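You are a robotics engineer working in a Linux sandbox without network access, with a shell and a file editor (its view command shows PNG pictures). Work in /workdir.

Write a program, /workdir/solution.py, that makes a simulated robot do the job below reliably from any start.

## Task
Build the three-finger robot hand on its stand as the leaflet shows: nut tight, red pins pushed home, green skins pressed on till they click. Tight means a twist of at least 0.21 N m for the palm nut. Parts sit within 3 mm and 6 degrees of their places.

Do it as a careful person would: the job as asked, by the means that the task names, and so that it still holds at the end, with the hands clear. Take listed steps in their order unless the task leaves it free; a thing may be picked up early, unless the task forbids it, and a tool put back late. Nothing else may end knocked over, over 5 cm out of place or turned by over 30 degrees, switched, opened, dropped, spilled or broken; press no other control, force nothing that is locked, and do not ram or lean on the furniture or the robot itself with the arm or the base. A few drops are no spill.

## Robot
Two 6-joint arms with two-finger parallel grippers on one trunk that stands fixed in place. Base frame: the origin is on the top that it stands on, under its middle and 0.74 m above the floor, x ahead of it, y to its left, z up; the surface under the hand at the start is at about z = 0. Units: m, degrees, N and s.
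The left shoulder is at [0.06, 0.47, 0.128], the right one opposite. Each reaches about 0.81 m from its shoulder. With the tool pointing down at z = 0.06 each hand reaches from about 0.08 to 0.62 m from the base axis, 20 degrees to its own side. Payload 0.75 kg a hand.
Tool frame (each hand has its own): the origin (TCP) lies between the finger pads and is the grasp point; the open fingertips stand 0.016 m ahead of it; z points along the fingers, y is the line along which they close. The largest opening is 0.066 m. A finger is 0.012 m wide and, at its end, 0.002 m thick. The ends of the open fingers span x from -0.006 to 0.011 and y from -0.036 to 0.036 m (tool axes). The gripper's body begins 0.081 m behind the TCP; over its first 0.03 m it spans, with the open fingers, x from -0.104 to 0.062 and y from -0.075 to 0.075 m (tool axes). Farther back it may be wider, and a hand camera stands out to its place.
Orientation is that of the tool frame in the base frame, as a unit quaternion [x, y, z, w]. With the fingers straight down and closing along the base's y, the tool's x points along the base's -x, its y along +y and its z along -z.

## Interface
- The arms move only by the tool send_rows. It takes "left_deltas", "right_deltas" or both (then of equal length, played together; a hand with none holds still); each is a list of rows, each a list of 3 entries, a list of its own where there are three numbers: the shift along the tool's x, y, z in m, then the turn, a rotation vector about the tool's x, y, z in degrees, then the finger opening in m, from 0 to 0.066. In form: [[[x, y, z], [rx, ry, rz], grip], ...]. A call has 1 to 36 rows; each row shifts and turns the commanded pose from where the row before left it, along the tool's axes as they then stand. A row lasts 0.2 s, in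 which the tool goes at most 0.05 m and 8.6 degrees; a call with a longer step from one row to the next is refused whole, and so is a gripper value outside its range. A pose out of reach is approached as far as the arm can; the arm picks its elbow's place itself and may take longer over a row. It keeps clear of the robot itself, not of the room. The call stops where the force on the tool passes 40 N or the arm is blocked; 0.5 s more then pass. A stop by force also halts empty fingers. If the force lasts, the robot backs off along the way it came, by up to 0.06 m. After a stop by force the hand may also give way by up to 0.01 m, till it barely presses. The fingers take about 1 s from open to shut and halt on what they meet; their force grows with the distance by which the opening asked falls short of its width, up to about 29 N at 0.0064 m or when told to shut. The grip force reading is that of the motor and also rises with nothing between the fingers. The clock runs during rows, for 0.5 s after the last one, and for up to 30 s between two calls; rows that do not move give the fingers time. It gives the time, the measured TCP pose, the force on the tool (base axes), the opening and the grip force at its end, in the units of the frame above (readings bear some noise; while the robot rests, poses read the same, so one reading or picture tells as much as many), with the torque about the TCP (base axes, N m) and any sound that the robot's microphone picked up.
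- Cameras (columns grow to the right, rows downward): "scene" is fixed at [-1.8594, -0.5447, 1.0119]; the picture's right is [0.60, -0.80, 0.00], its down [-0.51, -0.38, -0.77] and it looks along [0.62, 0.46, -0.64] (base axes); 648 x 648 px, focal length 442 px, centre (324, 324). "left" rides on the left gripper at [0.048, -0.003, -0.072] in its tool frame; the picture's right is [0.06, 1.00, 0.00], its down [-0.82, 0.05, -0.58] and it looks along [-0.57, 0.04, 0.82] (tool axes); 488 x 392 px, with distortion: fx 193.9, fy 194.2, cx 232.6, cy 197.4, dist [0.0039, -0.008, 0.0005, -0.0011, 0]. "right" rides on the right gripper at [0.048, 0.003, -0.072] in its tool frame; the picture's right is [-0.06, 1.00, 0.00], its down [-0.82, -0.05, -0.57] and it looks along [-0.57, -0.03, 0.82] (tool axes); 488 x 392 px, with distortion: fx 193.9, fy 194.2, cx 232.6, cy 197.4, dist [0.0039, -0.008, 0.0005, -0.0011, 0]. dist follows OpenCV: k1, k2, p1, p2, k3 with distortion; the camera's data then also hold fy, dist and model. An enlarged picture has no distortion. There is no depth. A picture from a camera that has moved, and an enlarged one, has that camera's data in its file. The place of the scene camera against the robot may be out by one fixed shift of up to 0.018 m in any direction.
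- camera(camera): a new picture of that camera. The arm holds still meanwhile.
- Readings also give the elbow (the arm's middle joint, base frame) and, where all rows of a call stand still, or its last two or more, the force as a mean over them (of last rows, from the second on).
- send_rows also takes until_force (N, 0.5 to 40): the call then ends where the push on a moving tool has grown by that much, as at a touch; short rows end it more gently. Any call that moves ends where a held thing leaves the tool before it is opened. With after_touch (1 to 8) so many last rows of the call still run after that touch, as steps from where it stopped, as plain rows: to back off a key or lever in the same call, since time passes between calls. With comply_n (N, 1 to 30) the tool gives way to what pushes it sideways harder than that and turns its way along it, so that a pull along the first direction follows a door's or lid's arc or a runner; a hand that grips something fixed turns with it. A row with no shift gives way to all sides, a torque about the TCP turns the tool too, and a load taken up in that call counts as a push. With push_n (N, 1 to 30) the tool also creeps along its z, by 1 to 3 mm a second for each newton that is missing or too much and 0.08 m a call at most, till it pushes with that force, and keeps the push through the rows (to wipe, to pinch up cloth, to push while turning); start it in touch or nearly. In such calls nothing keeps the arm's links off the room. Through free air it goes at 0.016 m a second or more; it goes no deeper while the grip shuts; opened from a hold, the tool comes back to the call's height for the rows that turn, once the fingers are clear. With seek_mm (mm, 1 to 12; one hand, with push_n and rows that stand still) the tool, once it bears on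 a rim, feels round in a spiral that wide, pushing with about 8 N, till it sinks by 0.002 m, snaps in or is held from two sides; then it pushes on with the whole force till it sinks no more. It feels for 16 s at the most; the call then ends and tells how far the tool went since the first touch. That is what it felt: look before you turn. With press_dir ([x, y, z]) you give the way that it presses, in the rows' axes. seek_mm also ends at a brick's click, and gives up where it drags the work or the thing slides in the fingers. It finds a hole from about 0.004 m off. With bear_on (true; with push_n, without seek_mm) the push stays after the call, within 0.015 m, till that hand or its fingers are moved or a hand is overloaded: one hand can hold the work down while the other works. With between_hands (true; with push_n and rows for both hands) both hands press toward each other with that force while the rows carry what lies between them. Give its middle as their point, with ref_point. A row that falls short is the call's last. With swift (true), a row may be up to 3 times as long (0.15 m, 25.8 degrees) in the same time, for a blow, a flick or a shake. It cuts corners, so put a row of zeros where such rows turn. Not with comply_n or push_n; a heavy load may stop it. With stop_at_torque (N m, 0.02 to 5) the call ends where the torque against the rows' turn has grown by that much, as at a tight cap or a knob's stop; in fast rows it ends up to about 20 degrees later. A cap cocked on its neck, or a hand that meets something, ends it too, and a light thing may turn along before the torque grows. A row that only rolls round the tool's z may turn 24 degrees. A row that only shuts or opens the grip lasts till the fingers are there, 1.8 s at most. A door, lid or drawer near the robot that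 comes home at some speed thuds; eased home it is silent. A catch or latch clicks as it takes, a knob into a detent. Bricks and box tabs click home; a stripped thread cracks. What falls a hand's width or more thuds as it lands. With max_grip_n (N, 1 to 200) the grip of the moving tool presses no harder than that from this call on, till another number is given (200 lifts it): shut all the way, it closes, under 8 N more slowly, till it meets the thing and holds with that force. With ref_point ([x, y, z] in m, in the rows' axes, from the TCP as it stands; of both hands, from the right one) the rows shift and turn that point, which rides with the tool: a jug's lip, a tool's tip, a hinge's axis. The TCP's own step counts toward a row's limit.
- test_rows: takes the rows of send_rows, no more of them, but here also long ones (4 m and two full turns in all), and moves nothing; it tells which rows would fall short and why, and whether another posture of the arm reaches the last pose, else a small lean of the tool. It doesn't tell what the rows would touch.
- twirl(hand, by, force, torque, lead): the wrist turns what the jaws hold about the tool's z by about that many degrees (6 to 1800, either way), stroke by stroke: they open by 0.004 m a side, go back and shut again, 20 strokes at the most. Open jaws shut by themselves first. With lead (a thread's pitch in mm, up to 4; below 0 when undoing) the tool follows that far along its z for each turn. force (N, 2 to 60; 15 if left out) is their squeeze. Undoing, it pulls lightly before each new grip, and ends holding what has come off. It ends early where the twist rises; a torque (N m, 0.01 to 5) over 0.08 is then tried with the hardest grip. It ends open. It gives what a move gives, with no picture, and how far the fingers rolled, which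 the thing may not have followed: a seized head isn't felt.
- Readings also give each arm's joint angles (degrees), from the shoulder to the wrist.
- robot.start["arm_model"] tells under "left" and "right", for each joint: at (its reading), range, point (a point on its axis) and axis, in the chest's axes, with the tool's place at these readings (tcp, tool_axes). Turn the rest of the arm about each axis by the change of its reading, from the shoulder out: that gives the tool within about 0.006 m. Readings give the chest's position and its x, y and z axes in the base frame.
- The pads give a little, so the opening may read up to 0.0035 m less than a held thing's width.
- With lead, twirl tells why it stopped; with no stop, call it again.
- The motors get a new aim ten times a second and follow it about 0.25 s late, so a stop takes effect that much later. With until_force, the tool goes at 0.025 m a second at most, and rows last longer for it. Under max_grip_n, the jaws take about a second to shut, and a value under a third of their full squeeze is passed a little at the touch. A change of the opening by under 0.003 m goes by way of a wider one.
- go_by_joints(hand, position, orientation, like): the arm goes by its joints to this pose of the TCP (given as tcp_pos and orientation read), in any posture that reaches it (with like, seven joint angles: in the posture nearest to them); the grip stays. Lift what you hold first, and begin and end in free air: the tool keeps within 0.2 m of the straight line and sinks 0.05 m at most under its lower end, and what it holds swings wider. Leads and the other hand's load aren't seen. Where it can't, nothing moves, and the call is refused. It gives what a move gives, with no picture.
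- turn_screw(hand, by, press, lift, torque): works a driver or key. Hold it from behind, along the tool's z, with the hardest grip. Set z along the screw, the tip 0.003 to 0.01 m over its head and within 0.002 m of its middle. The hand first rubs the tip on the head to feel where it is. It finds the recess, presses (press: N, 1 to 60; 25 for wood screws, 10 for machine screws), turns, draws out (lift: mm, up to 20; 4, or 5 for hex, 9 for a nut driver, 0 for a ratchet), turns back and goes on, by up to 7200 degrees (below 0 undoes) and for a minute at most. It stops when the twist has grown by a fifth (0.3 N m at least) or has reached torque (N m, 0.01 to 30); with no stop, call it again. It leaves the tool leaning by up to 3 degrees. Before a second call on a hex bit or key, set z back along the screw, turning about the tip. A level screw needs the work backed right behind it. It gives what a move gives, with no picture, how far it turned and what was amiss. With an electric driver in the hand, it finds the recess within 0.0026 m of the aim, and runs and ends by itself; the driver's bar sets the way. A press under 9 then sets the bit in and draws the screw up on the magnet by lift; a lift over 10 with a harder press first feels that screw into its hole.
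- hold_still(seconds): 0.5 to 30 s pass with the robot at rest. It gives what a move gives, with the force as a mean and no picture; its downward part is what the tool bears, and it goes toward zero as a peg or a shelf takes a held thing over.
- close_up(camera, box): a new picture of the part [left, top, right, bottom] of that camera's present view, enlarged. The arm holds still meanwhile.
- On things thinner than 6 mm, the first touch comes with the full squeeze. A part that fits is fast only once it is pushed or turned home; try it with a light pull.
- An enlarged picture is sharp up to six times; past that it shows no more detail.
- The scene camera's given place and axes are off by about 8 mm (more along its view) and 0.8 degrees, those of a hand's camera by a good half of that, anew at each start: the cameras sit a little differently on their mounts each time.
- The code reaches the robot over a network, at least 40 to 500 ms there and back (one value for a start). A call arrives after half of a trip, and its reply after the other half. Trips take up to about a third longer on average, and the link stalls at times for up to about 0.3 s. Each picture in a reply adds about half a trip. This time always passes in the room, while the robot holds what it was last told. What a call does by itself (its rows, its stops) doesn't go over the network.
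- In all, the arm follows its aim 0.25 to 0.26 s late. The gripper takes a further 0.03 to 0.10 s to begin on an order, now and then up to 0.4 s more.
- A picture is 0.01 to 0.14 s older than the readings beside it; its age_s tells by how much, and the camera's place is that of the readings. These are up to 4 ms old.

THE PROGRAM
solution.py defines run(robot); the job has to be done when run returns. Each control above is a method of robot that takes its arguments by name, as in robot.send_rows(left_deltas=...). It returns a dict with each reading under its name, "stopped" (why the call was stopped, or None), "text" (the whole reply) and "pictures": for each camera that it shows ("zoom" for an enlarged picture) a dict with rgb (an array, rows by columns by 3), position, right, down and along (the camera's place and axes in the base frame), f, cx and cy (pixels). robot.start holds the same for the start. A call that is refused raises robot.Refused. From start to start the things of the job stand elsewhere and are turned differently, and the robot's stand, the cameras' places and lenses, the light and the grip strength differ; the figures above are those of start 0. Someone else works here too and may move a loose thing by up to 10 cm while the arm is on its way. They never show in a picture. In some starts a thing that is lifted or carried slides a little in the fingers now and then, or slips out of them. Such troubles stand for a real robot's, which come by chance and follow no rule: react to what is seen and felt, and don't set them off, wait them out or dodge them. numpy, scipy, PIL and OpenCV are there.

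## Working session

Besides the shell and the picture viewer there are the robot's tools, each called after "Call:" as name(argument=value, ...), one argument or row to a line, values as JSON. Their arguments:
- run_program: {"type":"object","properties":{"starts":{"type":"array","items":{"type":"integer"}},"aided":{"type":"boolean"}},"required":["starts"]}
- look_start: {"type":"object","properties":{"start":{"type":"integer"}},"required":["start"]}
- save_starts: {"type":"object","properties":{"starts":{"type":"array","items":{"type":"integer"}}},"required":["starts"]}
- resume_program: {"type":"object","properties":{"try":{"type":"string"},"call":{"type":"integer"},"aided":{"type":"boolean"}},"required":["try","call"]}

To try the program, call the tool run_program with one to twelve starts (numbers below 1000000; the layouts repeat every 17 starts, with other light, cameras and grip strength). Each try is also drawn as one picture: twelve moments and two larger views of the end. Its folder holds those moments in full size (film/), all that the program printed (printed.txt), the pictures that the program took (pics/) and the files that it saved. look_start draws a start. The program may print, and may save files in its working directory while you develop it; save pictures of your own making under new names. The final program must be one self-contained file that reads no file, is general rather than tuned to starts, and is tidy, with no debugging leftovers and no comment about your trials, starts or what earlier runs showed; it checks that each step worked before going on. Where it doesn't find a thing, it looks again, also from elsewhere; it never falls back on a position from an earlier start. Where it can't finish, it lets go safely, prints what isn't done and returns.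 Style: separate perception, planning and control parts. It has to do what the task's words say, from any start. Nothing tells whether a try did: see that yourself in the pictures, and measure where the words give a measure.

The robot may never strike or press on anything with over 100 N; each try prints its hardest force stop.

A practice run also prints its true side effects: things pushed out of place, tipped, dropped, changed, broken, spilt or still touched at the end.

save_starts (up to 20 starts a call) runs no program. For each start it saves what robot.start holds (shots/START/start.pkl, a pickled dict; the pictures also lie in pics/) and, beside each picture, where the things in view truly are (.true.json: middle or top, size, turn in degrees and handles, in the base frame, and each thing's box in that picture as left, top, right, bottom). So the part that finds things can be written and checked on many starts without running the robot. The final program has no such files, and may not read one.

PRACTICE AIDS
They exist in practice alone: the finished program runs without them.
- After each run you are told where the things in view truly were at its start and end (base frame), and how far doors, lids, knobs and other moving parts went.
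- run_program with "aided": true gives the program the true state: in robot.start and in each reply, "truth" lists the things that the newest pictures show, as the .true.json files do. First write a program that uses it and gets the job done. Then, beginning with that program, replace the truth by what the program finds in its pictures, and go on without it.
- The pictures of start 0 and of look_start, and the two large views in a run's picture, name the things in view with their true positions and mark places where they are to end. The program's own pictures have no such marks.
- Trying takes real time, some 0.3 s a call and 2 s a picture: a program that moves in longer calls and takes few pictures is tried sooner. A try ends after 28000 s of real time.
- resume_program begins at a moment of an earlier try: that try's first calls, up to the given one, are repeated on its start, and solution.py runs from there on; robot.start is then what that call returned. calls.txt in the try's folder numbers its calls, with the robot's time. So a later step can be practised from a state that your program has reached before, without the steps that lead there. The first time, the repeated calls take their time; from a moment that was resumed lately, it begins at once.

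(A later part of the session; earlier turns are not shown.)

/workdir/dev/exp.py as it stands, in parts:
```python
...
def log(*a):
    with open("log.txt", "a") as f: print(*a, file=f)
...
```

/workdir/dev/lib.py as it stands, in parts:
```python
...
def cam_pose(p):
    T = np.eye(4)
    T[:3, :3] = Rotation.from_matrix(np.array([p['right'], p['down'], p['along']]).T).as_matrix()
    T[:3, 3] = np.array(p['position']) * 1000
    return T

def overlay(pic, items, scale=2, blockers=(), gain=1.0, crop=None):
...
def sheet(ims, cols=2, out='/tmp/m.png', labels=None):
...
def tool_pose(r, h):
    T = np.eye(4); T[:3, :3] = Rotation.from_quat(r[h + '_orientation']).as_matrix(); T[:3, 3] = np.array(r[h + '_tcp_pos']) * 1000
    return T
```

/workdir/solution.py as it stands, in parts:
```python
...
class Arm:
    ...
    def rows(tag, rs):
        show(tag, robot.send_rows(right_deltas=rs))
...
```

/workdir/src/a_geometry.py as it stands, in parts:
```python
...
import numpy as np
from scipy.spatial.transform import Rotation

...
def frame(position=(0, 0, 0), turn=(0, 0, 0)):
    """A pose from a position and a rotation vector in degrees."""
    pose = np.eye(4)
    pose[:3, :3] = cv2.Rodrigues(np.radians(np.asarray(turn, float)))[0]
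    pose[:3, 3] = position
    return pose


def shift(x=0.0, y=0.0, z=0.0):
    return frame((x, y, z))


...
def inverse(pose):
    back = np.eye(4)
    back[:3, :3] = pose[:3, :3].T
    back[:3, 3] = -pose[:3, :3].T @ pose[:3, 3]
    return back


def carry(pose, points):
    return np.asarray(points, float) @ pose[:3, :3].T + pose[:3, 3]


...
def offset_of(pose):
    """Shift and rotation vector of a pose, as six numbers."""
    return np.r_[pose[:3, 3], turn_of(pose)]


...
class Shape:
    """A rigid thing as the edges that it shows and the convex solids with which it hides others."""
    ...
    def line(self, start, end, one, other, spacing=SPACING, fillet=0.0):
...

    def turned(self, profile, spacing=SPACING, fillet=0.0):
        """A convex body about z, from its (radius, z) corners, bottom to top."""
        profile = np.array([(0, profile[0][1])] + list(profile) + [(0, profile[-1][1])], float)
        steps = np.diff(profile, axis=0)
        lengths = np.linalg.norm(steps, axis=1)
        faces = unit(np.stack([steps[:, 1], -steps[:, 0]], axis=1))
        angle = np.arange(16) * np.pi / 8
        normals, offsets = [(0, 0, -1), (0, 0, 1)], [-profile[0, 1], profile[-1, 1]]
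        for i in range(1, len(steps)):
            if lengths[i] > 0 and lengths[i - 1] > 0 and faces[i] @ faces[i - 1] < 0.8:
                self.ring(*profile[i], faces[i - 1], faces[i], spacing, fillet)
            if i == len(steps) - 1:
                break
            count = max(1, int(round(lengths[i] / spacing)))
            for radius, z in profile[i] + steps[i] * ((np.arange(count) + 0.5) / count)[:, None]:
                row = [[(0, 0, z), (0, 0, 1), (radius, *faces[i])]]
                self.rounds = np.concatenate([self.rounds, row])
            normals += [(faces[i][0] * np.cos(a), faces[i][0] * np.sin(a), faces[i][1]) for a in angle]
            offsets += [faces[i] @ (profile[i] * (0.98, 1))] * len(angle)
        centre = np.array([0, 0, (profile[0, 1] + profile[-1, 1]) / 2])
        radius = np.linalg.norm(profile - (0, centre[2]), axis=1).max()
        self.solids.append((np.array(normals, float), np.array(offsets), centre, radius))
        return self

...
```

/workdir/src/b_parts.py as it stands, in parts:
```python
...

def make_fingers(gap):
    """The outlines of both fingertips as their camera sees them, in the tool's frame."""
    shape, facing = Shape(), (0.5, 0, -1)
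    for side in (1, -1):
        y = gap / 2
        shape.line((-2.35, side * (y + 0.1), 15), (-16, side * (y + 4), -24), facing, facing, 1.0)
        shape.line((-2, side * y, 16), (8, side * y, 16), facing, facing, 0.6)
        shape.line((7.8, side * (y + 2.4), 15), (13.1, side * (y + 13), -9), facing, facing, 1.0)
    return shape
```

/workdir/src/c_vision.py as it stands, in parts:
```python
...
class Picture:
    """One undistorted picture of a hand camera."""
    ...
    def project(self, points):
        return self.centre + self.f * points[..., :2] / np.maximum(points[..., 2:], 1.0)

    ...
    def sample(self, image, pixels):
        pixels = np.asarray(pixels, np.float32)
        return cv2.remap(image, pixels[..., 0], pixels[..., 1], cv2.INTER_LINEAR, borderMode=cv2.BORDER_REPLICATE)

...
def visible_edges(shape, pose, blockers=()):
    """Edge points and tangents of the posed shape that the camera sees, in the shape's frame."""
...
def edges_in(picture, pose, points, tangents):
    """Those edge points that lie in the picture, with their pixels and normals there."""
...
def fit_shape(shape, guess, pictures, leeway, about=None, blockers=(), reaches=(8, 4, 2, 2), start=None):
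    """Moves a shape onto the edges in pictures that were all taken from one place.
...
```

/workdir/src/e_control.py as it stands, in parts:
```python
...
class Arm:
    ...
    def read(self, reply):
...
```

```bash
cd /workdir && cat $(ls -d runs/* | tail -1)/log.txt | cut -c1-400
```

```text
hold 11.4 [181.9 -62.8 109.2] [73.6 16.9 90.4 -0.6 74.3  3.7] [-0.6, -1.8, -3.2] [-1.0, -2.93, -3.53] [0.19, -0.09, -0.01]
zero 12.7 [181.9 -62.6 109.5] [73.6 16.9 90.3 -0.6 74.3  3.7] [-0.5, -0.5, -1.2] [-0.62, -1.72, -2.63] [0.16, -0.08, 0.0]
zero 13.9 [181.9 -62.5 109.7] [73.6 16.9 90.3 -0.6 74.4  3.7] [0.2, -1.9, -2.9] [-0.33, -1.36, -2.34] [0.15, -0.08, 0.01]
zero 15.2 [182.2 -62.3 110. ] [73.6 16.9 90.3 -0.6 74.4  3.7] [-1.3, -1.0, -2.1] [-0.74, -0.95, -2.31] [0.14, -0.08, 0.02]
zero 16.5 [182.2 -62.3 110.2] [73.6 16.8 90.2 -0.6 74.4  3.7] [0.1, 0.4, -1.7] [-0.37, -0.77, -1.93] [0.17, -0.09, 0.0]
zero 17.7 [182.2 -62.2 110.4] [73.6 16.8 90.2 -0.6 74.4  3.7] [-0.2, 0.1, -2.1] [-0.09, -0.4, -1.75] [0.12, -0.07, -0.03]
zero 19.0 [182.2 -62.2 110.6] [73.6 16.8 90.2 -0.6 74.4  3.7] [-0.2, 0.4, -1.7] [0.05, -0.26, -1.72] [0.11, -0.06, 0.03]
zero 20.2 [182.3 -62.2 110.7] [73.6 16.8 90.2 -0.6 74.4  3.7] [0.0, 0.6, -1.7] [-0.29, 0.11, -1.51] [0.09, -0.04, 0.01]
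zero 21.5 [182.3 -62.1 110.9] [73.6 16.8 90.2 -0.6 74.4  3.7] [0.3, 0.8, -1.0] [0.31, 0.1, -1.38] [0.1, -0.05, 0.02]
zero 22.7 [182.3 -62.1 111. ] [73.6 16.8 90.2 -0.6 74.4  3.7] [-1.2, 0.3, -1.4] [-0.14, 0.51, -1.4] [0.1, -0.11, 0.02]
zero 23.9 [182.3 -62.1 111.1] [73.6 16.8 90.1 -0.6 74.4  3.7] [0.8, -0.3, -0.4] [-0.12, -0.11, -1.52] [0.11, -0.06, -0.03]
tiny6 25.4 [182.5 -61.8 111.1] [73.6 16.8 90.1 -0.6 74.4  3.7] [-0.6, 1.0, -1.3] [0.12, 0.37, -1.17] [0.07, -0.06, 0.0]
tiny6 26.9 [182.5 -61.7 111.3] [73.6 16.8 90.1 -0.6 74.5  3.7] [0.4, -2.3, -2.1] [-0.69, -2.66, -2.43] [0.2, -0.1, 0.02]
tiny6 28.3 [182.5 -61.6 111.5] [73.6 16.8 90.1 -0.6 74.5  3.7] [0.5, -2.4, -2.4] [-0.48, -2.4, -2.19] [0.21, -0.07, 0.03]
tiny6 29.7 [182.4 -61.5 111.9] [73.6 16.8 90.  -0.6 74.5  3.7] [0.6, -1.2, -1.9] [-0.34, -2.18, -1.56] [0.16, -0.05, 0.05]
tiny6 31.1 [182.4 -61.4 112.1] [73.6 16.8 90.  -0.6 74.5  3.7] [1.3, 3.0, -0.1] [-0.11, -1.03, -1.25] [0.01, -0.04, 0.08]
tiny6 32.6 [182.3 -61.5 112. ] [73.6 16.7 90.  -0.6 74.5  3.7] [1.0, 2.1, 0.3] [0.54, 2.58, 0.1] [0.01, -0.02, 0.01]
tiny6 34.0 [182.3 -61.5 112. ] [73.6 16.7 90.  -0.6 74.5  3.7] [1.2, 1.5, 0.3] [0.76, 2.71, 0.1] [0.03, -0.06, 0.02]
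tiny6 35.5 [182.3 -61.6 112. ] [73.6 16.7 90.  -0.6 74.5  3.7] [0.6, 2.3, 0.5] [0.78, 2.37, -0.12] [-0.02, -0.05, 0.01]
tiny6 36.9 [182.3 -61.7 112.1] [73.6 16.7 90.1 -0.6 74.5  3.7] [0.1, 1.7, 0.6] [0.79, 1.98, -0.19] [0.01, -0.03, -0.01]
tiny6 38.5 [182.2 -61.7 112.1] [73.6 16.7 90.1 -0.6 74.5  3.7] [1.5, 0.9, 0.1] [0.29, 1.43, -0.31] [-0.04, -0.02, -0.03]
small6 39.9 [182.6 -61.7 112. ] [73.7 16.7 90.1 -0.8 74.4  4.3] [1.3, 3.5, 2.4] [1.74, 3.21, 1.31] [-0.3, 0.14, 0.01]
small6 41.4 [181.9 -61.6 112. ] [73.7 16.7 90.1 -0.7 74.4  3.9] [0.7, 0.7, -0.7] [0.06, 0.64, -0.8] [0.01, -0.09, 0.0]
small6 42.9 [181.9 -61.5 112.1] [73.7 16.7 90.1 -0.6 74.4  3.9] [-0.1, 0.6, -0.2] [0.24, 0.62, -0.81] [0.03, -0.06, 0.03]
small6 44.3 [181.9 -61.5 112.2] [73.7 16.7 90.1 -0.6 74.5  3.9] [0.4, 0.2, -0.1] [0.13, 0.53, -0.61] [0.04, -0.09, -0.04]
small6 45.8 [181.9 -61.5 112.2] [73.7 16.7 90.1 -0.6 74.5  3.9] [0.5, 0.5, 0.2] [0.01, 0.34, -0.57] [0.02, -0.07, -0.04]
small6 47.2 [181.9 -61.5 112.3] [73.7 16.7 90.1 -0.6 74.5  3.9] [0.2, 0.7, 0.5] [0.15, 0.53, -0.4] [0.02, -0.05, 0.01]
small6 48.6 [181.9 -61.5 112.4] [73.7 16.7 90.1 -0.6 74.5  3.9] [0.3, 0.0, -0.4] [0.47, 0.29, -0.8] [0.08, -0.07, 0.02]
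small6 50.1 [182.  -61.5 112.4] [73.7 16.7 90.1 -0.6 74.5  3.9] [-0.1, -3.7, -2.5] [-0.92, -2.97, -1.65] [0.16, -0.08, 0.02]
small6 51.5 [182.1 -61.4 112.7] [73.7 16.7 90.  -0.6 74.5  3.9] [-0.9, -3.3, -1.4] [-1.03, -3.08, -1.99] [0.14, -0.1, -0.02]
small6 52.9 [182.1 -61.2 112.8] [73.7 16.7 90.  -0.6 74.5  3.8] [-0.6, -2.1, -1.1] [-1.09, -2.41, -1.88] [0.22, -0.13, 0.01]
big6 54.4 [182.7 -61.5 113. ] [73.7 16.6 90.  -0.9 74.6  7. ] [1.2, 1.9, 0.4] [0.78, 0.88, 0.51] [-0.12, 0.13, 0.05]
big6 55.8 [182.4 -61.3 113.1] [73.7 16.6 90.  -0.7 74.6  4. ] [-0.9, -2.2, -0.6] [-0.03, -0.91, -0.13] [-0.09, -0.04, 0.01]
big6 57.3 [182.2 -61.6 113.3] [73.7 16.6 89.9 -0.7 74.7  6.8] [-0.6, -2.7, -2.0] [-0.62, -2.05, -2.1] [0.24, -0.03, -0.04]
big6 58.7 [182.6 -60.8 113.3] [73.7 16.6 89.9 -0.7 74.5  4.2] [-1.3, -1.4, -0.5] [0.38, 0.28, -0.52] [0.3, -0.06, -0.03]
big6 60.1 [182.6 -60.8 113.4] [73.7 16.6 89.9 -0.8 74.5  6.6] [-0.6, -1.9, -1.1] [0.03, -1.12, -1.02] [0.26, 0.0, 0.02]
big6 61.6 [182.6 -60.9 113.4] [73.7 16.6 89.9 -0.8 74.5  4.4] [0.6, -0.2, -0.2] [0.31, -0.07, -0.79] [0.13, -0.01, -0.02]
big6 63.0 [182.  -60.8 113.4] [73.7 16.6 89.9 -0.6 74.5  6.5] [0.0, 3.1, 1.4] [0.62, 3.37, 0.79] [-0.13, -0.07, 0.02]
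big6 64.5 [182.1 -60.9 113.4] [73.7 16.6 89.9 -0.6 74.5  4.2] [-0.1, -0.7, -1.3] [0.07, -0.25, -0.68] [0.17, 0.0, -0.05]
big6 66.0 [182.1 -60.9 113.5] [73.7 16.6 89.9 -0.7 74.6  6.6] [-0.8, -3.7, -1.7] [-1.18, -4.7, -2.37] [0.29, 0.0, 0.03]
big6 67.5 [182.3 -60.9 113.6] [73.7 16.6 89.9 -0.7 74.6  4.4] [-1.2, 0.0, 0.2] [0.15, -0.03, -0.47] [0.2, 0.02, -0.03]
tinyz 68.9 [182.1 -61.  113.6] [73.7 16.6 89.9 -0.7 74.6  4.4] [0.1, 0.1, -0.4] [0.3, -0.04, -0.62] [0.18, -0.01, -0.04]
tinyz 70.4 [182.1 -61.  113.6] [73.7 16.6 89.9 -0.7 74.6  4.4] [-0.4, 0.2, -0.7] [0.29, 0.25, -0.4] [0.13, 0.01, -0.01]
tinyz 71.8 [182.  -61.  113.6] [73.7 16.6 89.9 -0.7 74.6  4.4] [0.2, -0.1, -0.5] [0.43, 0.28, -0.51] [0.11, 0.0, -0.03]
tinyz 73.3 [182.  -61.  113.6] [73.7 16.6 89.9 -0.7 74.6  4.4] [0.1, -0.5, -0.1] [0.19, 0.23, -0.43] [0.06, 0.0, -0.03]
tinyz 74.7 [181.9 -61.  113.6] [73.7 16.6 89.9 -0.7 74.7  4.4] [0.1, -0.4, -0.4] [0.23, 0.27, -0.39] [0.09, 0.01, -0.01]
tinyz 76.1 [181.9 -61.1 113.6] [73.7 16.6 89.9 -0.7 74.7  4.4] [-0.1, 0.7, -0.4] [0.17, -0.02, -0.41] [0.1, 0.01, -0.03]
tinyz 77.6 [181.9 -61.1 113.7] [73.7 16.6 89.9 -0.7 74.7  4.4] [0.1, 0.4, -0.4] [0.21, 0.43, -0.47] [0.08, -0.01, -0.04]
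tinyz 79.0 [181.9 -61.1 113.7] [73.8 16.6 89.9 -0.7 74.7  4.4] [1.0, -0.3, -0.1] [0.15, 0.06, -0.2] [0.06, 0.02, -0.05]
tinyz 80.5 [181.8 -61.1 113.7] [73.8 16.6 89.9 -0.8 74.7  4.4] [0.6, 1.0, -0.6] [0.22, -0.03, -0.43] [0.09, 0.02, -0.07]
tinyz 81.9 [181.8 -61.1 113.7] [73.8 16.6 89.9 -0.8 74.7  4.4] [-0.1, 0.0, 0.4] [0.22, 0.1, -0.4] [0.06, 0.03, -0.03]
long6 87.2 [181.7 -60.8 114.1] [73.8 16.6 89.8 -0.8 74.7  4.3] [-1.0, -2.6, -1.5] [-1.06, -3.03, -1.63] [0.2, -0.05, -0.02]
long6 92.4 [181.8 -60.8 114.1] [73.8 16.6 89.8 -0.8 74.7  4.2] [1.2, 1.9, 1.4] [0.7, 1.91, 0.79] [-0.06, 0.05, 0.0]
long6 97.7 [181.7 -60.9 113.8] [73.8 16.6 89.8 -0.8 74.7  4.2] [0.5, 1.3, 0.9] [0.64, 1.87, 0.78] [-0.07, 0.05, -0.02]
updown0 99.3 [180.7 -63.3 117.1] [73.8 16.6 89.2 -0.8 76.3  4.2] [-1.0, -2.6, -4.2] [-1.33, -3.73, -4.88] [0.26, -0.08, 0.02]
updown1 101.0 [181.7 -60.7 116.9] [73.8 16.6 89.3 -0.8 75.3  4.2] [2.3, 6.1, 3.2] [1.38, 5.58, 2.6] [-0.28, 0.09, -0.03]
updown0 102.6 [181.2 -62.4 119.4] [73.8 16.6 88.8 -0.8 76.6  4.2] [-1.6, -4.3, -4.5] [-1.36, -4.61, -4.51] [0.28, -0.06, -0.03]
updown1 104.2 [181.7 -60.4 116.7] [73.8 16.6 89.4 -0.8 75.2  4.2] [1.7, 4.0, 2.7] [1.67, 5.04, 2.78] [-0.27, 0.1, -0.01]
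updown0 105.9 [181.3 -62.2 118.5] [73.8 16.6 89.  -0.8 76.3  4.2] [-1.3, -3.6, -4.0] [-1.65, -5.21, -4.37] [0.27, -0.06, -0.01]
updown1 107.5 [181.9 -60.5 116.1] [73.8 16.6 89.5 -0.8 75.   4.2] [2.5, 5.6, 2.7] [1.87, 5.32, 3.08] [-0.26, 0.08, -0.02]
updown0 109.2 [181.  -62.1 118.9] [73.8 16.6 88.9 -0.8 76.3  4.2] [-1.5, -5.2, -3.9] [-1.33, -5.1, -4.35] [0.28, -0.08, 0.02]
updown1 110.8 [181.8 -58.9 117.7] [73.8 16.6 89.1 -0.8 75.1  4.2] [1.1, 3.4, 3.0] [1.36, 3.38, 3.22] [-0.29, 0.11, 0.0]
updown0 112.5 [181.3 -61.7 119.5] [73.8 16.6 88.8 -0.8 76.4  4.2] [-1.4, -5.4, -4.4] [-1.5, -5.83, -4.08] [0.24, -0.07, 0.01]
updown1 114.1 [182.1 -58.9 118. ] [73.8 16.6 89.1 -0.8 75.1  4.2] [1.2, 4.2, 3.5] [0.98, 4.1, 3.29] [-0.24, 0.11, -0.03]
updown0 115.8 [181.5 -62.  118.8] [73.8 16.6 89.  -0.8 76.2  4.2] [-2.0, -6.1, -4.1] [-2.07, -5.88, -4.38] [0.27, -0.04, -0.02]
updown1 117.4 [182.3 -60.2 116.1] [73.7 16.5 89.5 -0.8 74.9  4.2] [1.7, 4.3, 3.0] [0.95, 4.74, 3.18] [-0.27, 0.1, -0.03]
updown0 119.0 [181.6 -62.6 118.1] [73.8 16.5 89.1 -0.8 76.2  4.2] [-2.0, -4.9, -3.5] [-1.51, -5.14, -4.48] [0.24, -0.07, 0.0]
updown1 120.7 [181.9 -61.  115.1] [73.7 16.5 89.7 -0.8 74.9  4.2] [1.9, 6.2, 2.7] [1.71, 5.94, 3.02] [-0.24, 0.08, -0.03]
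updown0 122.3 [181.1 -62.7 118.8] [73.8 16.5 89.  -0.8 76.3  4.2] [-0.9, -4.2, -4.4] [-0.98, -4.94, -4.53] [0.23, -0.09, -0.02]
updown1 124.0 [182.3 -59.3 117.7] [73.8 16.5 89.2 -0.8 75.1  4.2] [0.1, 4.5, 2.9] [1.0, 4.38, 3.4] [-0.25, 0.07, -0.05]
creepx 125.2 [182.3 -59.5 117.4] [73.8 16.5 89.3 -0.8 75.   4.2] [1.1, 3.0, 2.6] [0.79, 3.5, 3.2] [-0.25, 0.09, 0.0]
creepx 126.5 [182.3 -59.7 117.1] [73.8 16.5 89.3 -0.8 75.   4.2] [1.6, 3.8, 2.3] [0.66, 3.73, 3.12] [-0.26, 0.1, 0.0]
creepx 127.8 [182.2 -60.6 115.7] [73.8 16.5 89.6 -0.8 74.9  4.2] [1.7, 5.8, 3.0] [1.51, 5.13, 2.98] [-0.26, 0.09, 0.01]
creepx 129.0 [182.1 -60.8 115.5] [73.8 16.5 89.6 -0.8 74.9  4.2] [1.6, 4.9, 2.4] [1.23, 4.06, 2.86] [-0.22, 0.07, -0.04]
creepx 130.2 [181.8 -61.3 114.6] [73.8 16.5 89.8 -0.8 74.9  4.2] [2.6, 6.1, 3.2] [1.49, 6.62, 2.78] [-0.24, 0.08, -0.02]
creepx 131.5 [181.8 -61.5 114.4] [73.8 16.5 89.9 -0.8 74.8  4.2] [2.2, 5.7, 2.1] [1.29, 5.36, 2.3] [-0.24, 0.09, -0.06]
creepx 132.7 [181.8 -61.5 114.3] [73.8 16.5 89.9 -0.8 74.8  4.2] [0.4, -0.3, 0.1] [0.41, 1.05, 0.72] [-0.09, 0.07, -0.03]
creepx 133.9 [181.8 -61.5 114.3] [73.8 16.5 89.9 -0.8 74.8  4.2] [-0.1, -1.0, 1.4] [0.07, -0.05, 0.46] [-0.12, 0.01, 0.02]
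creepx 135.2 [181.8 -61.5 114.2] [73.8 16.5 89.9 -0.8 74.8  4.2] [1.5, 4.0, 1.4] [1.27, 3.28, 1.32] [-0.24, 0.08, 0.0]
creepx 136.4 [181.7 -61.6 114.1] [73.8 16.5 89.9 -0.8 74.8  4.2] [1.2, 2.3, 1.6] [0.63, 3.29, 1.42] [-0.15, 0.06, -0.03]
creepx 137.7 [181.8 -61.9 114. ] [73.8 16.5 89.9 -0.8 74.8  4.2] [0.3, 3.3, 0.9] [0.75, 2.95, 1.34] [-0.13, 0.06, 0.01]
creepx 138.9 [181.7 -61.9 114. ] [73.8 16.5 90.  -0.8 74.8  4.2] [1.4, -0.3, -0.2] [0.61, 0.21, 0.1] [-0.01, -0.02, 0.01]
creepx 140.2 [181.7 -61.9 113.9] [73.8 16.5 90.  -0.8 74.8  4.2] [1.7, 3.2, 2.8] [0.88, 2.02, 0.53] [-0.23, 0.04, 0.0]
creepx 141.4 [181.6 -62.  113.8] [73.8 16.5 90.  -0.8 74.7  4.2] [0.9, 4.3, 2.4] [1.2, 4.01, 1.86] [-0.22, 0.05, 0.0]
creepx 142.6 [181.6 -62.1 113.7] [73.8 16.5 90.  -0.8 74.7  4.2] [0.9, 2.0, 1.4] [1.14, 3.16, 1.0] [-0.19, 0.09, 0.01]
creepx 143.8 [181.6 -62.2 113.6] [73.8 16.5 90.  -0.8 74.7  4.2] [0.5, 3.9, 0.6] [1.04, 2.91, 1.43] [-0.16, 0.06, -0.01]
creepx 145.2 [181.5 -62.2 113.5] [73.8 16.5 90.1 -0.8 74.7  4.2] [0.1, 2.0, 1.3] [0.76, 2.48, 1.28] [-0.15, 0.03, 0.01]
creepx 146.4 [181.5 -62.2 113.4] [73.8 16.5 90.1 -0.8 74.7  4.2] [1.0, 2.5, 0.6] [0.95, 2.48, 0.83] [-0.16, 0.06, 0.03]
creepx 147.6 [181.5 -62.3 113.3] [73.8 16.5 90.1 -0.8 74.7  4.2] [1.6, 5.7, 1.3] [1.49, 5.19, 1.54] [-0.13, 0.01, -0.03]
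creepx 148.9 [181.5 -62.4 113.2] [73.8 16.5 90.2 -0.8 74.7  4.2] [0.4, 4.8, 1.1] [1.39, 4.75, 1.49] [-0.14, 0.05, 0.0]
creepx 150.1 [181.5 -62.6 113.1] [73.8 16.5 90.2 -0.8 74.7  4.2] [2.0, 3.7, 0.3] [1.05, 3.78, 0.98] [-0.15, 0.06, -0.01]
creepx 151.4 [181.5 -62.7 113. ] [73.8 16.5 90.2 -0.8 74.7  4.2] [1.4, 3.5, 1.9] [1.04, 3.38, 0.97] [-0.15, 0.07, 0.0]
creepx 152.6 [181.4 -62.7 113. ] [73.8 16.5 90.2 -0.8 74.6  4.2] [0.4, 2.2, 0.8] [0.66, 2.39, 0.13] [0.01, 0.0, 0.02]
creepx 153.9 [181.3 -62.9 113.1] [73.8 16.5 90.2 -0.8 74.7  4.2] [-0.5, 2.6, -0.5] [0.99, 1.86, -0.26] [0.03, 0.04, -0.01]
creepx 155.1 [181.3 -62.9 113.1] [73.8 16.4 90.3 -0.8 74.7  4.2] [0.9, 1.8, -0.1] [0.75, 2.27, -0.24] [-0.01, 0.03, 0.02]
creepx 156.4 [181.2 -63.1 113. ] [73.8 16.4 90.3 -0.8 74.6  4.2] [2.3, 6.0, 1.4] [2.15, 6.27, 1.17] [-0.08, 0.05, 0.04]
creepx 157.6 [181.1 -63.2 112.9] [73.8 16.4 90.3 -0.8 74.6  4.2] [1.0, 3.3, 0.7] [0.91, 3.6, 0.68] [-0.06, 0.02, 0.0]
creepx 158.9 [181.1 -63.3 112.9] [73.8 16.4 90.3 -0.8 74.6  4.2] [1.3, 3.3, 0.7] [0.93, 3.1, 0.06] [-0.05, 0.01, -0.03]
creepx 160.1 [181.1 -63.3 112.9] [73.8 16.4 90.4 -0.8 74.6  4.2] [1.2, 2.1, -0.3] [1.22, 3.0, 0.46] [-0.02, 0.02, 0.01]
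creepx 161.4 [181.  -63.4 112.9] [73.8 16.4 90.4 -0.8 74.6  4.2] [0.2, 2.9, -0.7] [0.56, 3.02, 0.11] [-0.07, -0.02, 0.01]
clock: 162.7
left_tcp_pos: [0.3954, 0.4698, 0.2042]
left_orientation: [0.003, 1.0, 0.001, -0.008]
left_force: [0.8, 0.0, -0.6]
left_mean force: [-0.07, -0.38, 0.15]
left_torque: [0.04, 0.03, 0.01]
left_finger_gap: 0.0659
left_grasp_force: 0.0
left_joint angles: [0.1, -3.8, 0.0, 99.0, -0.1, 85.7, -0.3]
left_elbow: [0.1001, 0.4699, 0.431]
right_tcp_pos: [0.181, -0.0634, 0.1129]
right_orientation: [-0.572, 0.82, -0.013, -0.005]
right_force: [0.4, 2.8, 0.2]
right_mean force: [0.74, 2.58, 0.0]
right_torque: [-0.06, 0.04, -0.02]
right_finger_gap: 0.0659
right_grasp_force: 0.1
right_joint angles: [73.8, 16.4, 0.0, 90.4, -0.8, 74.6, 4.2]
right_elbow: [0.0997, -0.3339, 0.3989]
right joints allow a turn about the tool's z of: [170.0, -180.0]
chest position: [-0.0002, -0.0, 0.1279]
chest axes: [[1.0, 0.0, 0.0], [0.0, 1.0, 0.0], [0.0, 0.0, 1.0]]
```

```bash
cd /workdir
tail -32 runs/007_start1/solution.py; cd dev; cat > /tmp/t3.py <<'E'
import sys; sys.path.insert(0,'/workdir/dev')
from lib import *
ims=[];lab=[]
for s in (1,3):
    rec=pickle.load(open('/workdir/runs/007_start%d/rec.pkl'%s,'rb'))
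    for tag,r,p in rec:
        if s==1: print(tag,p['f'],p['rgb'].shape, r['left_finger_gap'],r['right_finger_gap'])
    for k in (0,2,4,6): 
        ims.append(rec[k][2]['rgb'][::-1,::-1]); lab.append(str(rec[k][0]))
sheet(ims,4,labels=lab)
E
python3 /tmp/t3.py
```

```text
        u, v = proj(s.pic, P)
        w, hh = 244 / k, 196 / k
        u = min(max(u, w), 488 - w); v = min(max(v, hh), 392 - hh)
        return s.robot.close_up(camera=h, box=[int(u - w), int(v - hh), int(u + w), int(v + hh)])

def log(*a):
    with open("log.txt", "a") as f:
        print(*a, file=f)

def run(robot):
    import time
    d = Dev(robot)
    rec = []
    def keep(tag, r):
        rec.append((tag, {k: v for k, v in d.last.items() if k not in ("pictures", "truth", "text")}, list(r["pictures"].values())[0]))
        log(tag, time.time())
    d.go("right", [0.25, -0.3, 0.33], down(0))
    d.go("left", [0.25, 0.3, 0.33], down(0))
    for h, y in (("right", -1), ("left", 1)):
        d.go(h, [0.3, y * 0.2, 0.33], down(0, -25))
        for g in (0.066, 0.044, 0.022, 0.0):
            d.go(h, *d.cmd[h], grip=g)
            d.last = robot.hold_still(seconds=1)
            keep((h, g, "wide"), d.cam(h))
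            keep((h, g, "zoom"), robot.close_up(camera=h, box=[122, 100, 366, 296]))
    d.go("right", [0.22, -0.1, 0.25], down(90), grip=0.022)
    d.go("left", [0.22, 0.2, 0.33], down(-90, -40), grip=0.066)
    for yaw in (90, 0, -45):
        d.go("right", [0.22, -0.1, 0.25], down(yaw), grip=0.022)
        keep(("side", yaw, "wide"), d.cam("left"))
        keep(("side", yaw, "zoom"), d.zoom("left", [0.22, -0.1, 0.29], 2.5))
    pickle.dump(rec, open("rec.pkl", "wb"))
('right', 0.066, 'wide') 193.9 (392, 488, 3) 0.066 0.066
('right', 0.066, 'zoom') 386.9 (392, 488, 3) 0.066 0.066
('right', 0.044, 'wide') 193.9 (392, 488, 3) 0.066 0.0439
('right', 0.044, 'zoom') 386.9 (392, 488, 3) 0.066 0.0439
('right', 0.022, 'wide') 193.9 (392, 488, 3) 0.066 0.022
('right', 0.022, 'zoom') 386.9 (392, 488, 3) 0.066 0.022
('right', 0.0, 'wide') 193.9 (392, 488, 3) 0.066 0.0
('right', 0.0, 'zoom') 386.9 (392, 488, 3) 0.066 0.0
('left', 0.066, 'wide') 193.9 (392, 488, 3) 0.066 0.0
('left', 0.066, 'zoom') 386.9 (392, 488, 3) 0.066 0.0
('left', 0.044, 'wide') 193.9 (392, 488, 3) 0.0439 0.0
('left', 0.044, 'zoom') 386.9 (392, 488, 3) 0.0439 0.0
('left', 0.022, 'wide') 193.9 (392, 488, 3) 0.022 0.0
('left', 0.022, 'zoom') 386.9 (392, 488, 3) 0.022 0.0
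('left', 0.0, 'wide') 193.9 (392, 488, 3) 0.0 0.0
('left', 0.0, 'zoom') 386.9 (392, 488, 3) 0.0 0.0
('side', 90, 'wide') 193.9 (392, 488, 3) 0.066 0.022
('side', 90, 'zoom') 484.3 (392, 488, 3) 0.066 0.022
('side', 0, 'wide') 193.9 (392, 488, 3) 0.066 0.022
('side', 0, 'zoom') 485.5 (392, 488, 3) 0.066 0.022
('side', -45, 'wide') 193.9 (392, 488, 3) 0.066 0.022
('side', -45, 'zoom') 482.9 (392, 488, 3) 0.066 0.022
```

View /tmp/m.png

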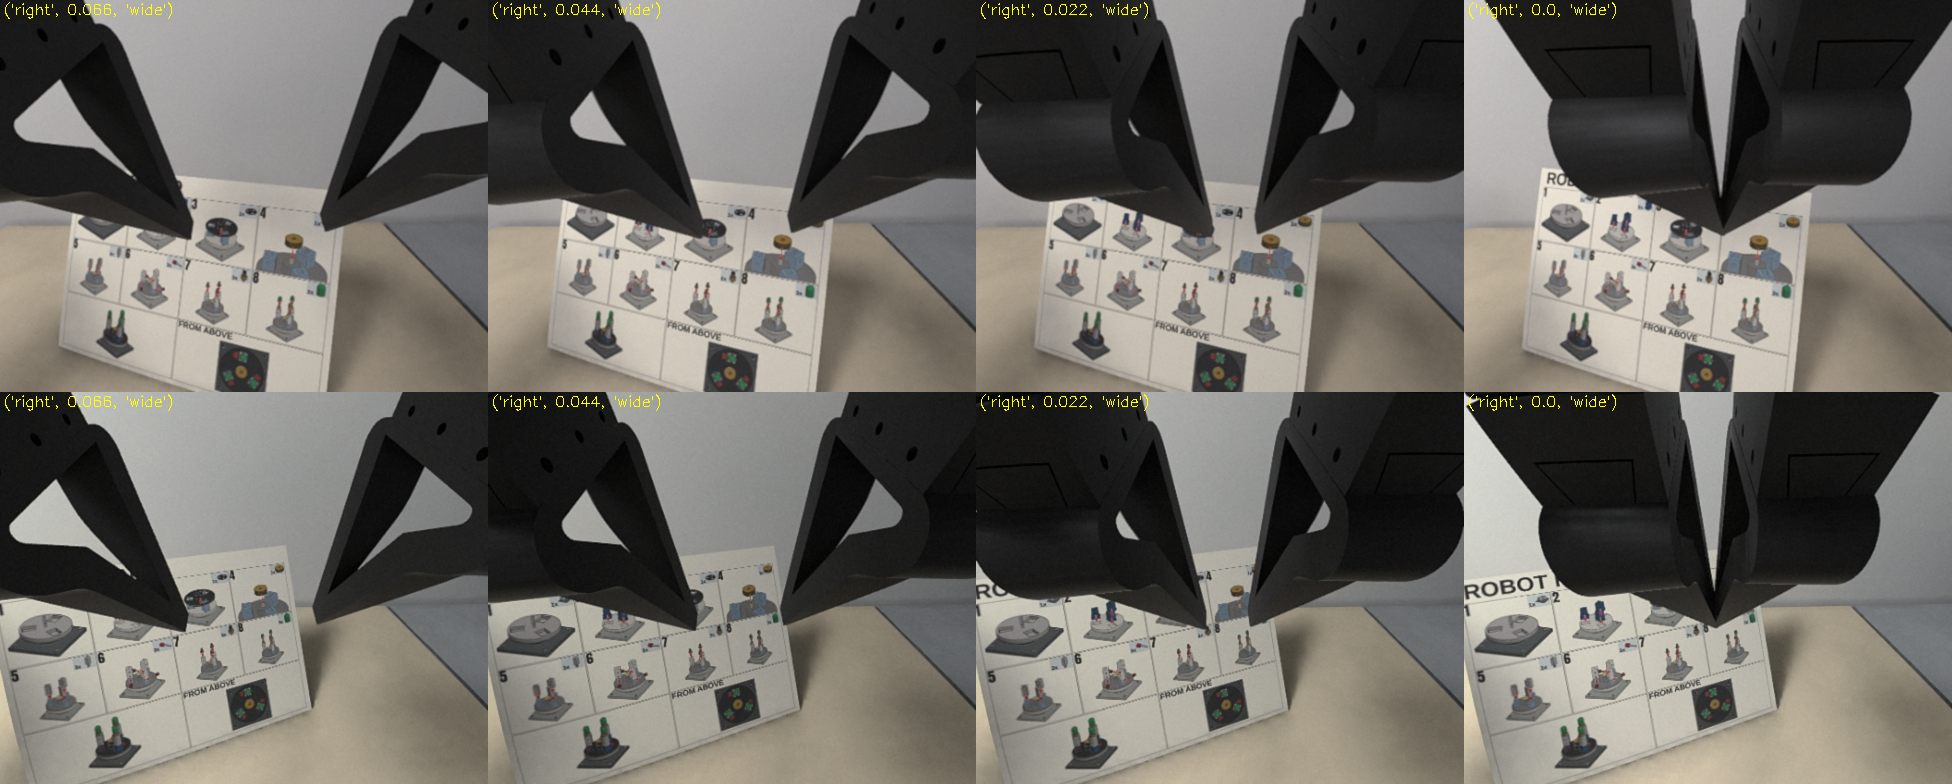

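```bash
cd /workdir && python3 - <<'E'
import re
s=open('src/a_geometry.py').read()
s=s.replace("from scipy.spatial.transform import Rotation","from scipy.spatial import ConvexHull\nfrom scipy.spatial.transform import Rotation")
s=s.replace('''    def turned(self, profile''','''    def hull(self, corners):
        """A solid round these corners that shows no edges of its own."""
        corners = np.asarray(corners, float)
        planes = np.unique(ConvexHull(corners).equations.round(6), axis=0)
        centre = corners.mean(0)
        self.solids.append((planes[:, :3], -planes[:, 3], centre, np.linalg.norm(corners - centre, axis=1).max()))
        return self

    def turned(self, profile''')
open('src/a_geometry.py','w').write(s)
s=open('src/b_parts.py').read()
s=s[:s.index('def make_fingers')]+'''def make_finger_outlines(gap):
    """The outlines of both fingertips as their camera sees them, in the tool's frame."""
    shape, facing = Shape(), (0.5, 0, -1)
    for side in (1, -1):
        y = gap / 2
        shape.line((-2.35, side * (y + 0.1), 15), (-16, side * (y + 4), -24), facing, facing, 1.0)
        shape.line((-2, side * y, 16), (8, side * y, 16), facing, facing, 0.6)
        shape.line((7.8, side * (y + 2.4), 15), (13.1, side * (y + 13), -9), facing, facing, 1.0)
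    return shape


def make_fingers(gap):
    """Both fingers as solids: the wedge at the tip and the stout part behind it."""
    wedge = [(-2, 0, 16), (8, 0, 16), (-2, 2, 16), (8, 2, 16), (-16, 4, -24), (-16, 20, -24), (16.4, 4, -24), (16.4, 20, -24)]
    stout = [(-12, 3, -12), (13.5, 3, -12), (-12, 14, -12), (13.5, 14, -12), (14, 33, -15), (-12, 33, -15),
             (19, 4, -26), (19, 45, -26), (-30, 7, -50), (-30, 50, -50), (19, 7, -65), (19, 50, -65)]
    shape = Shape()
    for side in (1, -1):
        for corners in (wedge, stout):
            shape.hull((np.array(corners) + (0, gap / 2, 0)) * (1, side, 1))
    return shape
'''
open('src/b_parts.py','w').write(s)
s=open('src/c_vision.py').read()
s+='''

def find_mount(picture, gap, nominal):
    """Where the camera truly sits on the hand, from the outlines of the dark fingers in its picture."""
    outlines, tool = make_finger_outlines(gap), inverse(nominal)
    points, pixels, normals = edges_in(picture, tool, *visible_edges(outlines, tool))
    inside = np.c_[np.full(len(points), 1.0), np.sign(points[:, 1]) * (gap / 2 + 6), np.zeros(len(points))]
    normals *= np.sign(((pixels - picture.project(carry(tool, inside))) * normals).sum(1, keepdims=True))
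    shifts = np.stack(np.meshgrid(*[np.arange(-n, n + 0.1, 1.0) for n in (9, 9, 18)]), axis=-1).reshape(-1, 3)
    pixels = picture.project(carry(tool, points)[None] + shifts[:, None])
    light = np.log(cv2.GaussianBlur(picture.rgb.astype(np.float32).mean(2), (0, 0), 1.0) + 10)
    step = picture.sample(light, pixels + 2 * normals) - picture.sample(light, pixels - 2 * normals)
    guess = shift(*shifts[np.clip(step, -0.3, 1.0).mean(1).argmax()]) @ tool
    found = fit_shape(outlines, guess, [picture], (3, 3, 3, 0.3, 0.3, 0.3), reaches=(3, 2, 2))
    return inverse(found.pose), found.score
'''
open('src/c_vision.py','w').write(s)
E
cat > /tmp/t4.py <<'E'
import sys,time; sys.path.insert(0,'/workdir/dev')
from lib import *
ims=[];lab=[]
for s in range(17):
    st=pickle.load(open('/workdir/shots/%d/start.pkl'%s,'rb'))
    for h in ('left','right'):
        p=st['pictures'][h]; pic=Picture(p)
        nom=inverse(tool_pose(st,h))@cam_pose(p)
        t=time.time(); m,sc=find_mount(pic,st[h+'_finger_gap']*1000,nom)
        print(s,h,offset_of(nom),'->',offset_of(inverse(nom)@m),'%.2f'%sc,'%.2fs'%(time.time()-t))
        ims.append(overlay(pic,[(make_finger_outlines(66),inverse(m))],scale=1,gain=1.5,crop=(80,130,400,300))); lab.append('%d %s'%(s,h))
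print({k:v for k,v in p.items() if k!='rgb'})
sheet(ims,6,labels=lab)
E
python3 /tmp/t4.py
```

```text
0 left [ 47.6   -2.74 -71.03 -28.09 -26.34  83.53] -> [ 4.08  0.02  5.8  -0.24 -0.03  0.06] 1.00 0.30s
0 right [ 48.58   2.37 -71.12 -26.83 -28.38  90.23] -> [ 2.32  1.95  4.83 -0.28 -0.21 -0.04] 0.97 0.17s
1 left [ 46.86  -2.35 -71.03 -28.04 -26.35  83.66] -> [ 1.92 -0.99 -9.85 -0.11  0.07 -0.48] 1.00 0.17s
1 right [ 48.72   2.51 -71.12 -26.98 -28.5   90.23] -> [ 1.43  2.75 -0.63 -0.27 -0.05  0.14] 0.99 0.17s
2 left [ 47.37  -2.56 -70.73 -28.11 -26.4   83.6 ] -> [-2.81 -1.59 -3.89 -0.11 -0.01  0.03] 1.00 0.17s
2 right [ 48.72   2.17 -70.92 -26.91 -28.49  90.24] -> [ 0.94  0.4  -0.92 -0.11 -0.15 -0.17] 0.95 0.18s
3 left [ 47.11  -2.36 -71.04 -28.1  -26.42  83.6 ] -> [ 3.54  1.8   1.42 -0.22  0.04  0.11] 1.00 0.17s
3 right [ 48.65   3.27 -70.53 -26.88 -28.61  90.16] -> [-2.46  4.17 -3.34 -0.1  -0.03  0.15] 0.94 0.17s
4 left [ 47.17  -2.86 -71.43 -27.97 -26.45  83.6 ] -> [ 1.06  1.44 -2.57 -0.15 -0.   -0.24] 1.00 0.17s
4 right [ 48.12   3.21 -71.03 -26.78 -28.56  90.27] -> [ 0.04  0.2  12.62 -0.16 -0.03  0.62] 0.96 0.17s
5 left [ 47.1   -2.64 -70.84 -28.04 -26.44  83.53] -> [-4.72 -0.07 -0.85 -0.22  0.03  0.2 ] 1.00 0.17s
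5 right [ 48.58   3.31 -70.82 -26.86 -28.57  90.14] -> [ 0.53  1.14  7.62 -0.14 -0.12  0.18] 0.97 0.21s
6 left [ 46.49  -2.25 -69.64 -28.14 -26.45  83.66] -> [ -5.11  -2.57 -12.36  -0.1   -0.01   0.09] 1.00 0.18s
6 right [ 48.33   2.23 -70.93 -26.94 -28.38  90.23] -> [-1.48  4.98 -2.03 -0.23 -0.09 -0.1 ] 0.98 0.17s
7 left [ 47.51  -2.46 -70.93 -27.98 -26.45  83.65] -> [-0.11  4.27  2.4  -0.26  0.03  0.71] 1.00 0.18s
7 right [ 48.76   2.83 -71.04 -26.93 -28.52  90.21] -> [-4.56 -0.57  0.91 -0.14 -0.07  0.09] 0.98 0.18s
8 left [ 47.61  -3.3  -71.13 -28.08 -26.51  83.65] -> [-2.18  5.3  -1.31 -0.09  0.06  0.21] 0.97 0.18s
8 right [ 46.86   3.34 -71.13 -26.85 -28.47  90.13] -> [ 0.83 -7.12  2.55 -0.17  0.04 -0.02] 1.00 0.17s
9 left [ 47.48  -2.46 -71.13 -28.16 -26.46  83.71] -> [-1.73  4.41 -1.99 -0.17  0.08 -0.13] 0.97 0.17s
9 right [ 48.36   2.39 -70.62 -26.95 -28.56  90.26] -> [ 3.26  0.7   4.25 -0.16 -0.18  0.13] 0.99 0.17s
10 left [ 47.93  -2.34 -70.91 -28.03 -26.41  83.62] -> [ 2.92  1.47  1.29 -0.1   0.06  0.33] 1.00 0.17s
10 right [ 46.97   1.61 -70.73 -26.8  -28.52  90.14] -> [ 0.39 -0.25  2.39 -0.26 -0.08 -0.14] 0.98 0.22s
11 left [ 47.21  -2.26 -70.94 -28.11 -26.48  83.61] -> [-0.57  2.44 -5.18 -0.1   0.08  0.17] 1.00 0.18s
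11 right [ 48.66   2.56 -70.32 -26.97 -28.58  90.24] -> [ 1.83  1.83  4.58 -0.14 -0.13  0.29] 1.00 0.18s
12 left [ 47.52  -2.56 -70.73 -28.05 -26.37  83.59] -> [ 1.4  -0.25 -1.74 -0.24  0.02  0.14] 1.00 0.19s
12 right [ 48.56   2.35 -71.02 -26.87 -28.46  90.13] -> [-2.18  5.68 -0.81 -0.17 -0.07 -0.1 ] 0.97 0.19s
13 left [ 47.88  -3.36 -70.83 -28.05 -26.54  83.68] -> [ 3.61  3.56  1.73 -0.23  0.04  0.  ] 0.99 0.18s
13 right [ 46.06   3.21 -70.75 -26.86 -28.54  90.23] -> [-0.87 -3.76  3.16 -0.31 -0.07 -0.23] 0.99 0.17s
14 left [ 48.01  -2.7  -70.92 -28.   -26.39  83.6 ] -> [ 0.81  0.67 -2.62 -0.22  0.12 -0.03] 1.00 0.18s
14 right [ 47.22   1.46 -70.63 -26.86 -28.52  90.2 ] -> [-0.78  0.17 -0.26 -0.18 -0.06  0.11] 0.99 0.17s
15 left [ 48.07  -2.96 -71.02 -28.1  -26.59  83.71] -> [ 0.11 -2.46  6.65 -0.25  0.02 -0.34] 0.99 0.19s
15 right [ 46.46   2.21 -70.94 -26.84 -28.49  90.34] -> [ 1.48  3.66  9.09 -0.21 -0.08 -0.01] 0.99 0.22s
16 left [ 47.11  -2.76 -70.94 -28.03 -26.44  83.62] -> [ 5.17  0.1  -5.34 -0.2   0.11  0.2 ] 1.00 0.18s
16 right [ 48.12   2.97 -71.23 -26.75 -28.43  90.3 ] -> [-0.74 -1.53 -3.94 -0.18 -0.02 -0.46] 0.98 0.19s
{'position': array([ 0.29, -0.4 ,  0.39]), 'right': array([ 0.06,  1.  , -0.01]), 'down': array([ 0.82, -0.04,  0.57]), 'along': array([ 0.57, -0.04, -0.82]), 'f': 193.9, 'cx': 232.6, 'cy': 197.4, 'fy': 194.2, 'dist': array([ 0.  , -0.01,  0.  , -0.  ,  0.  ]), 'model': 'radial', 'age_s': 0.039}
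```

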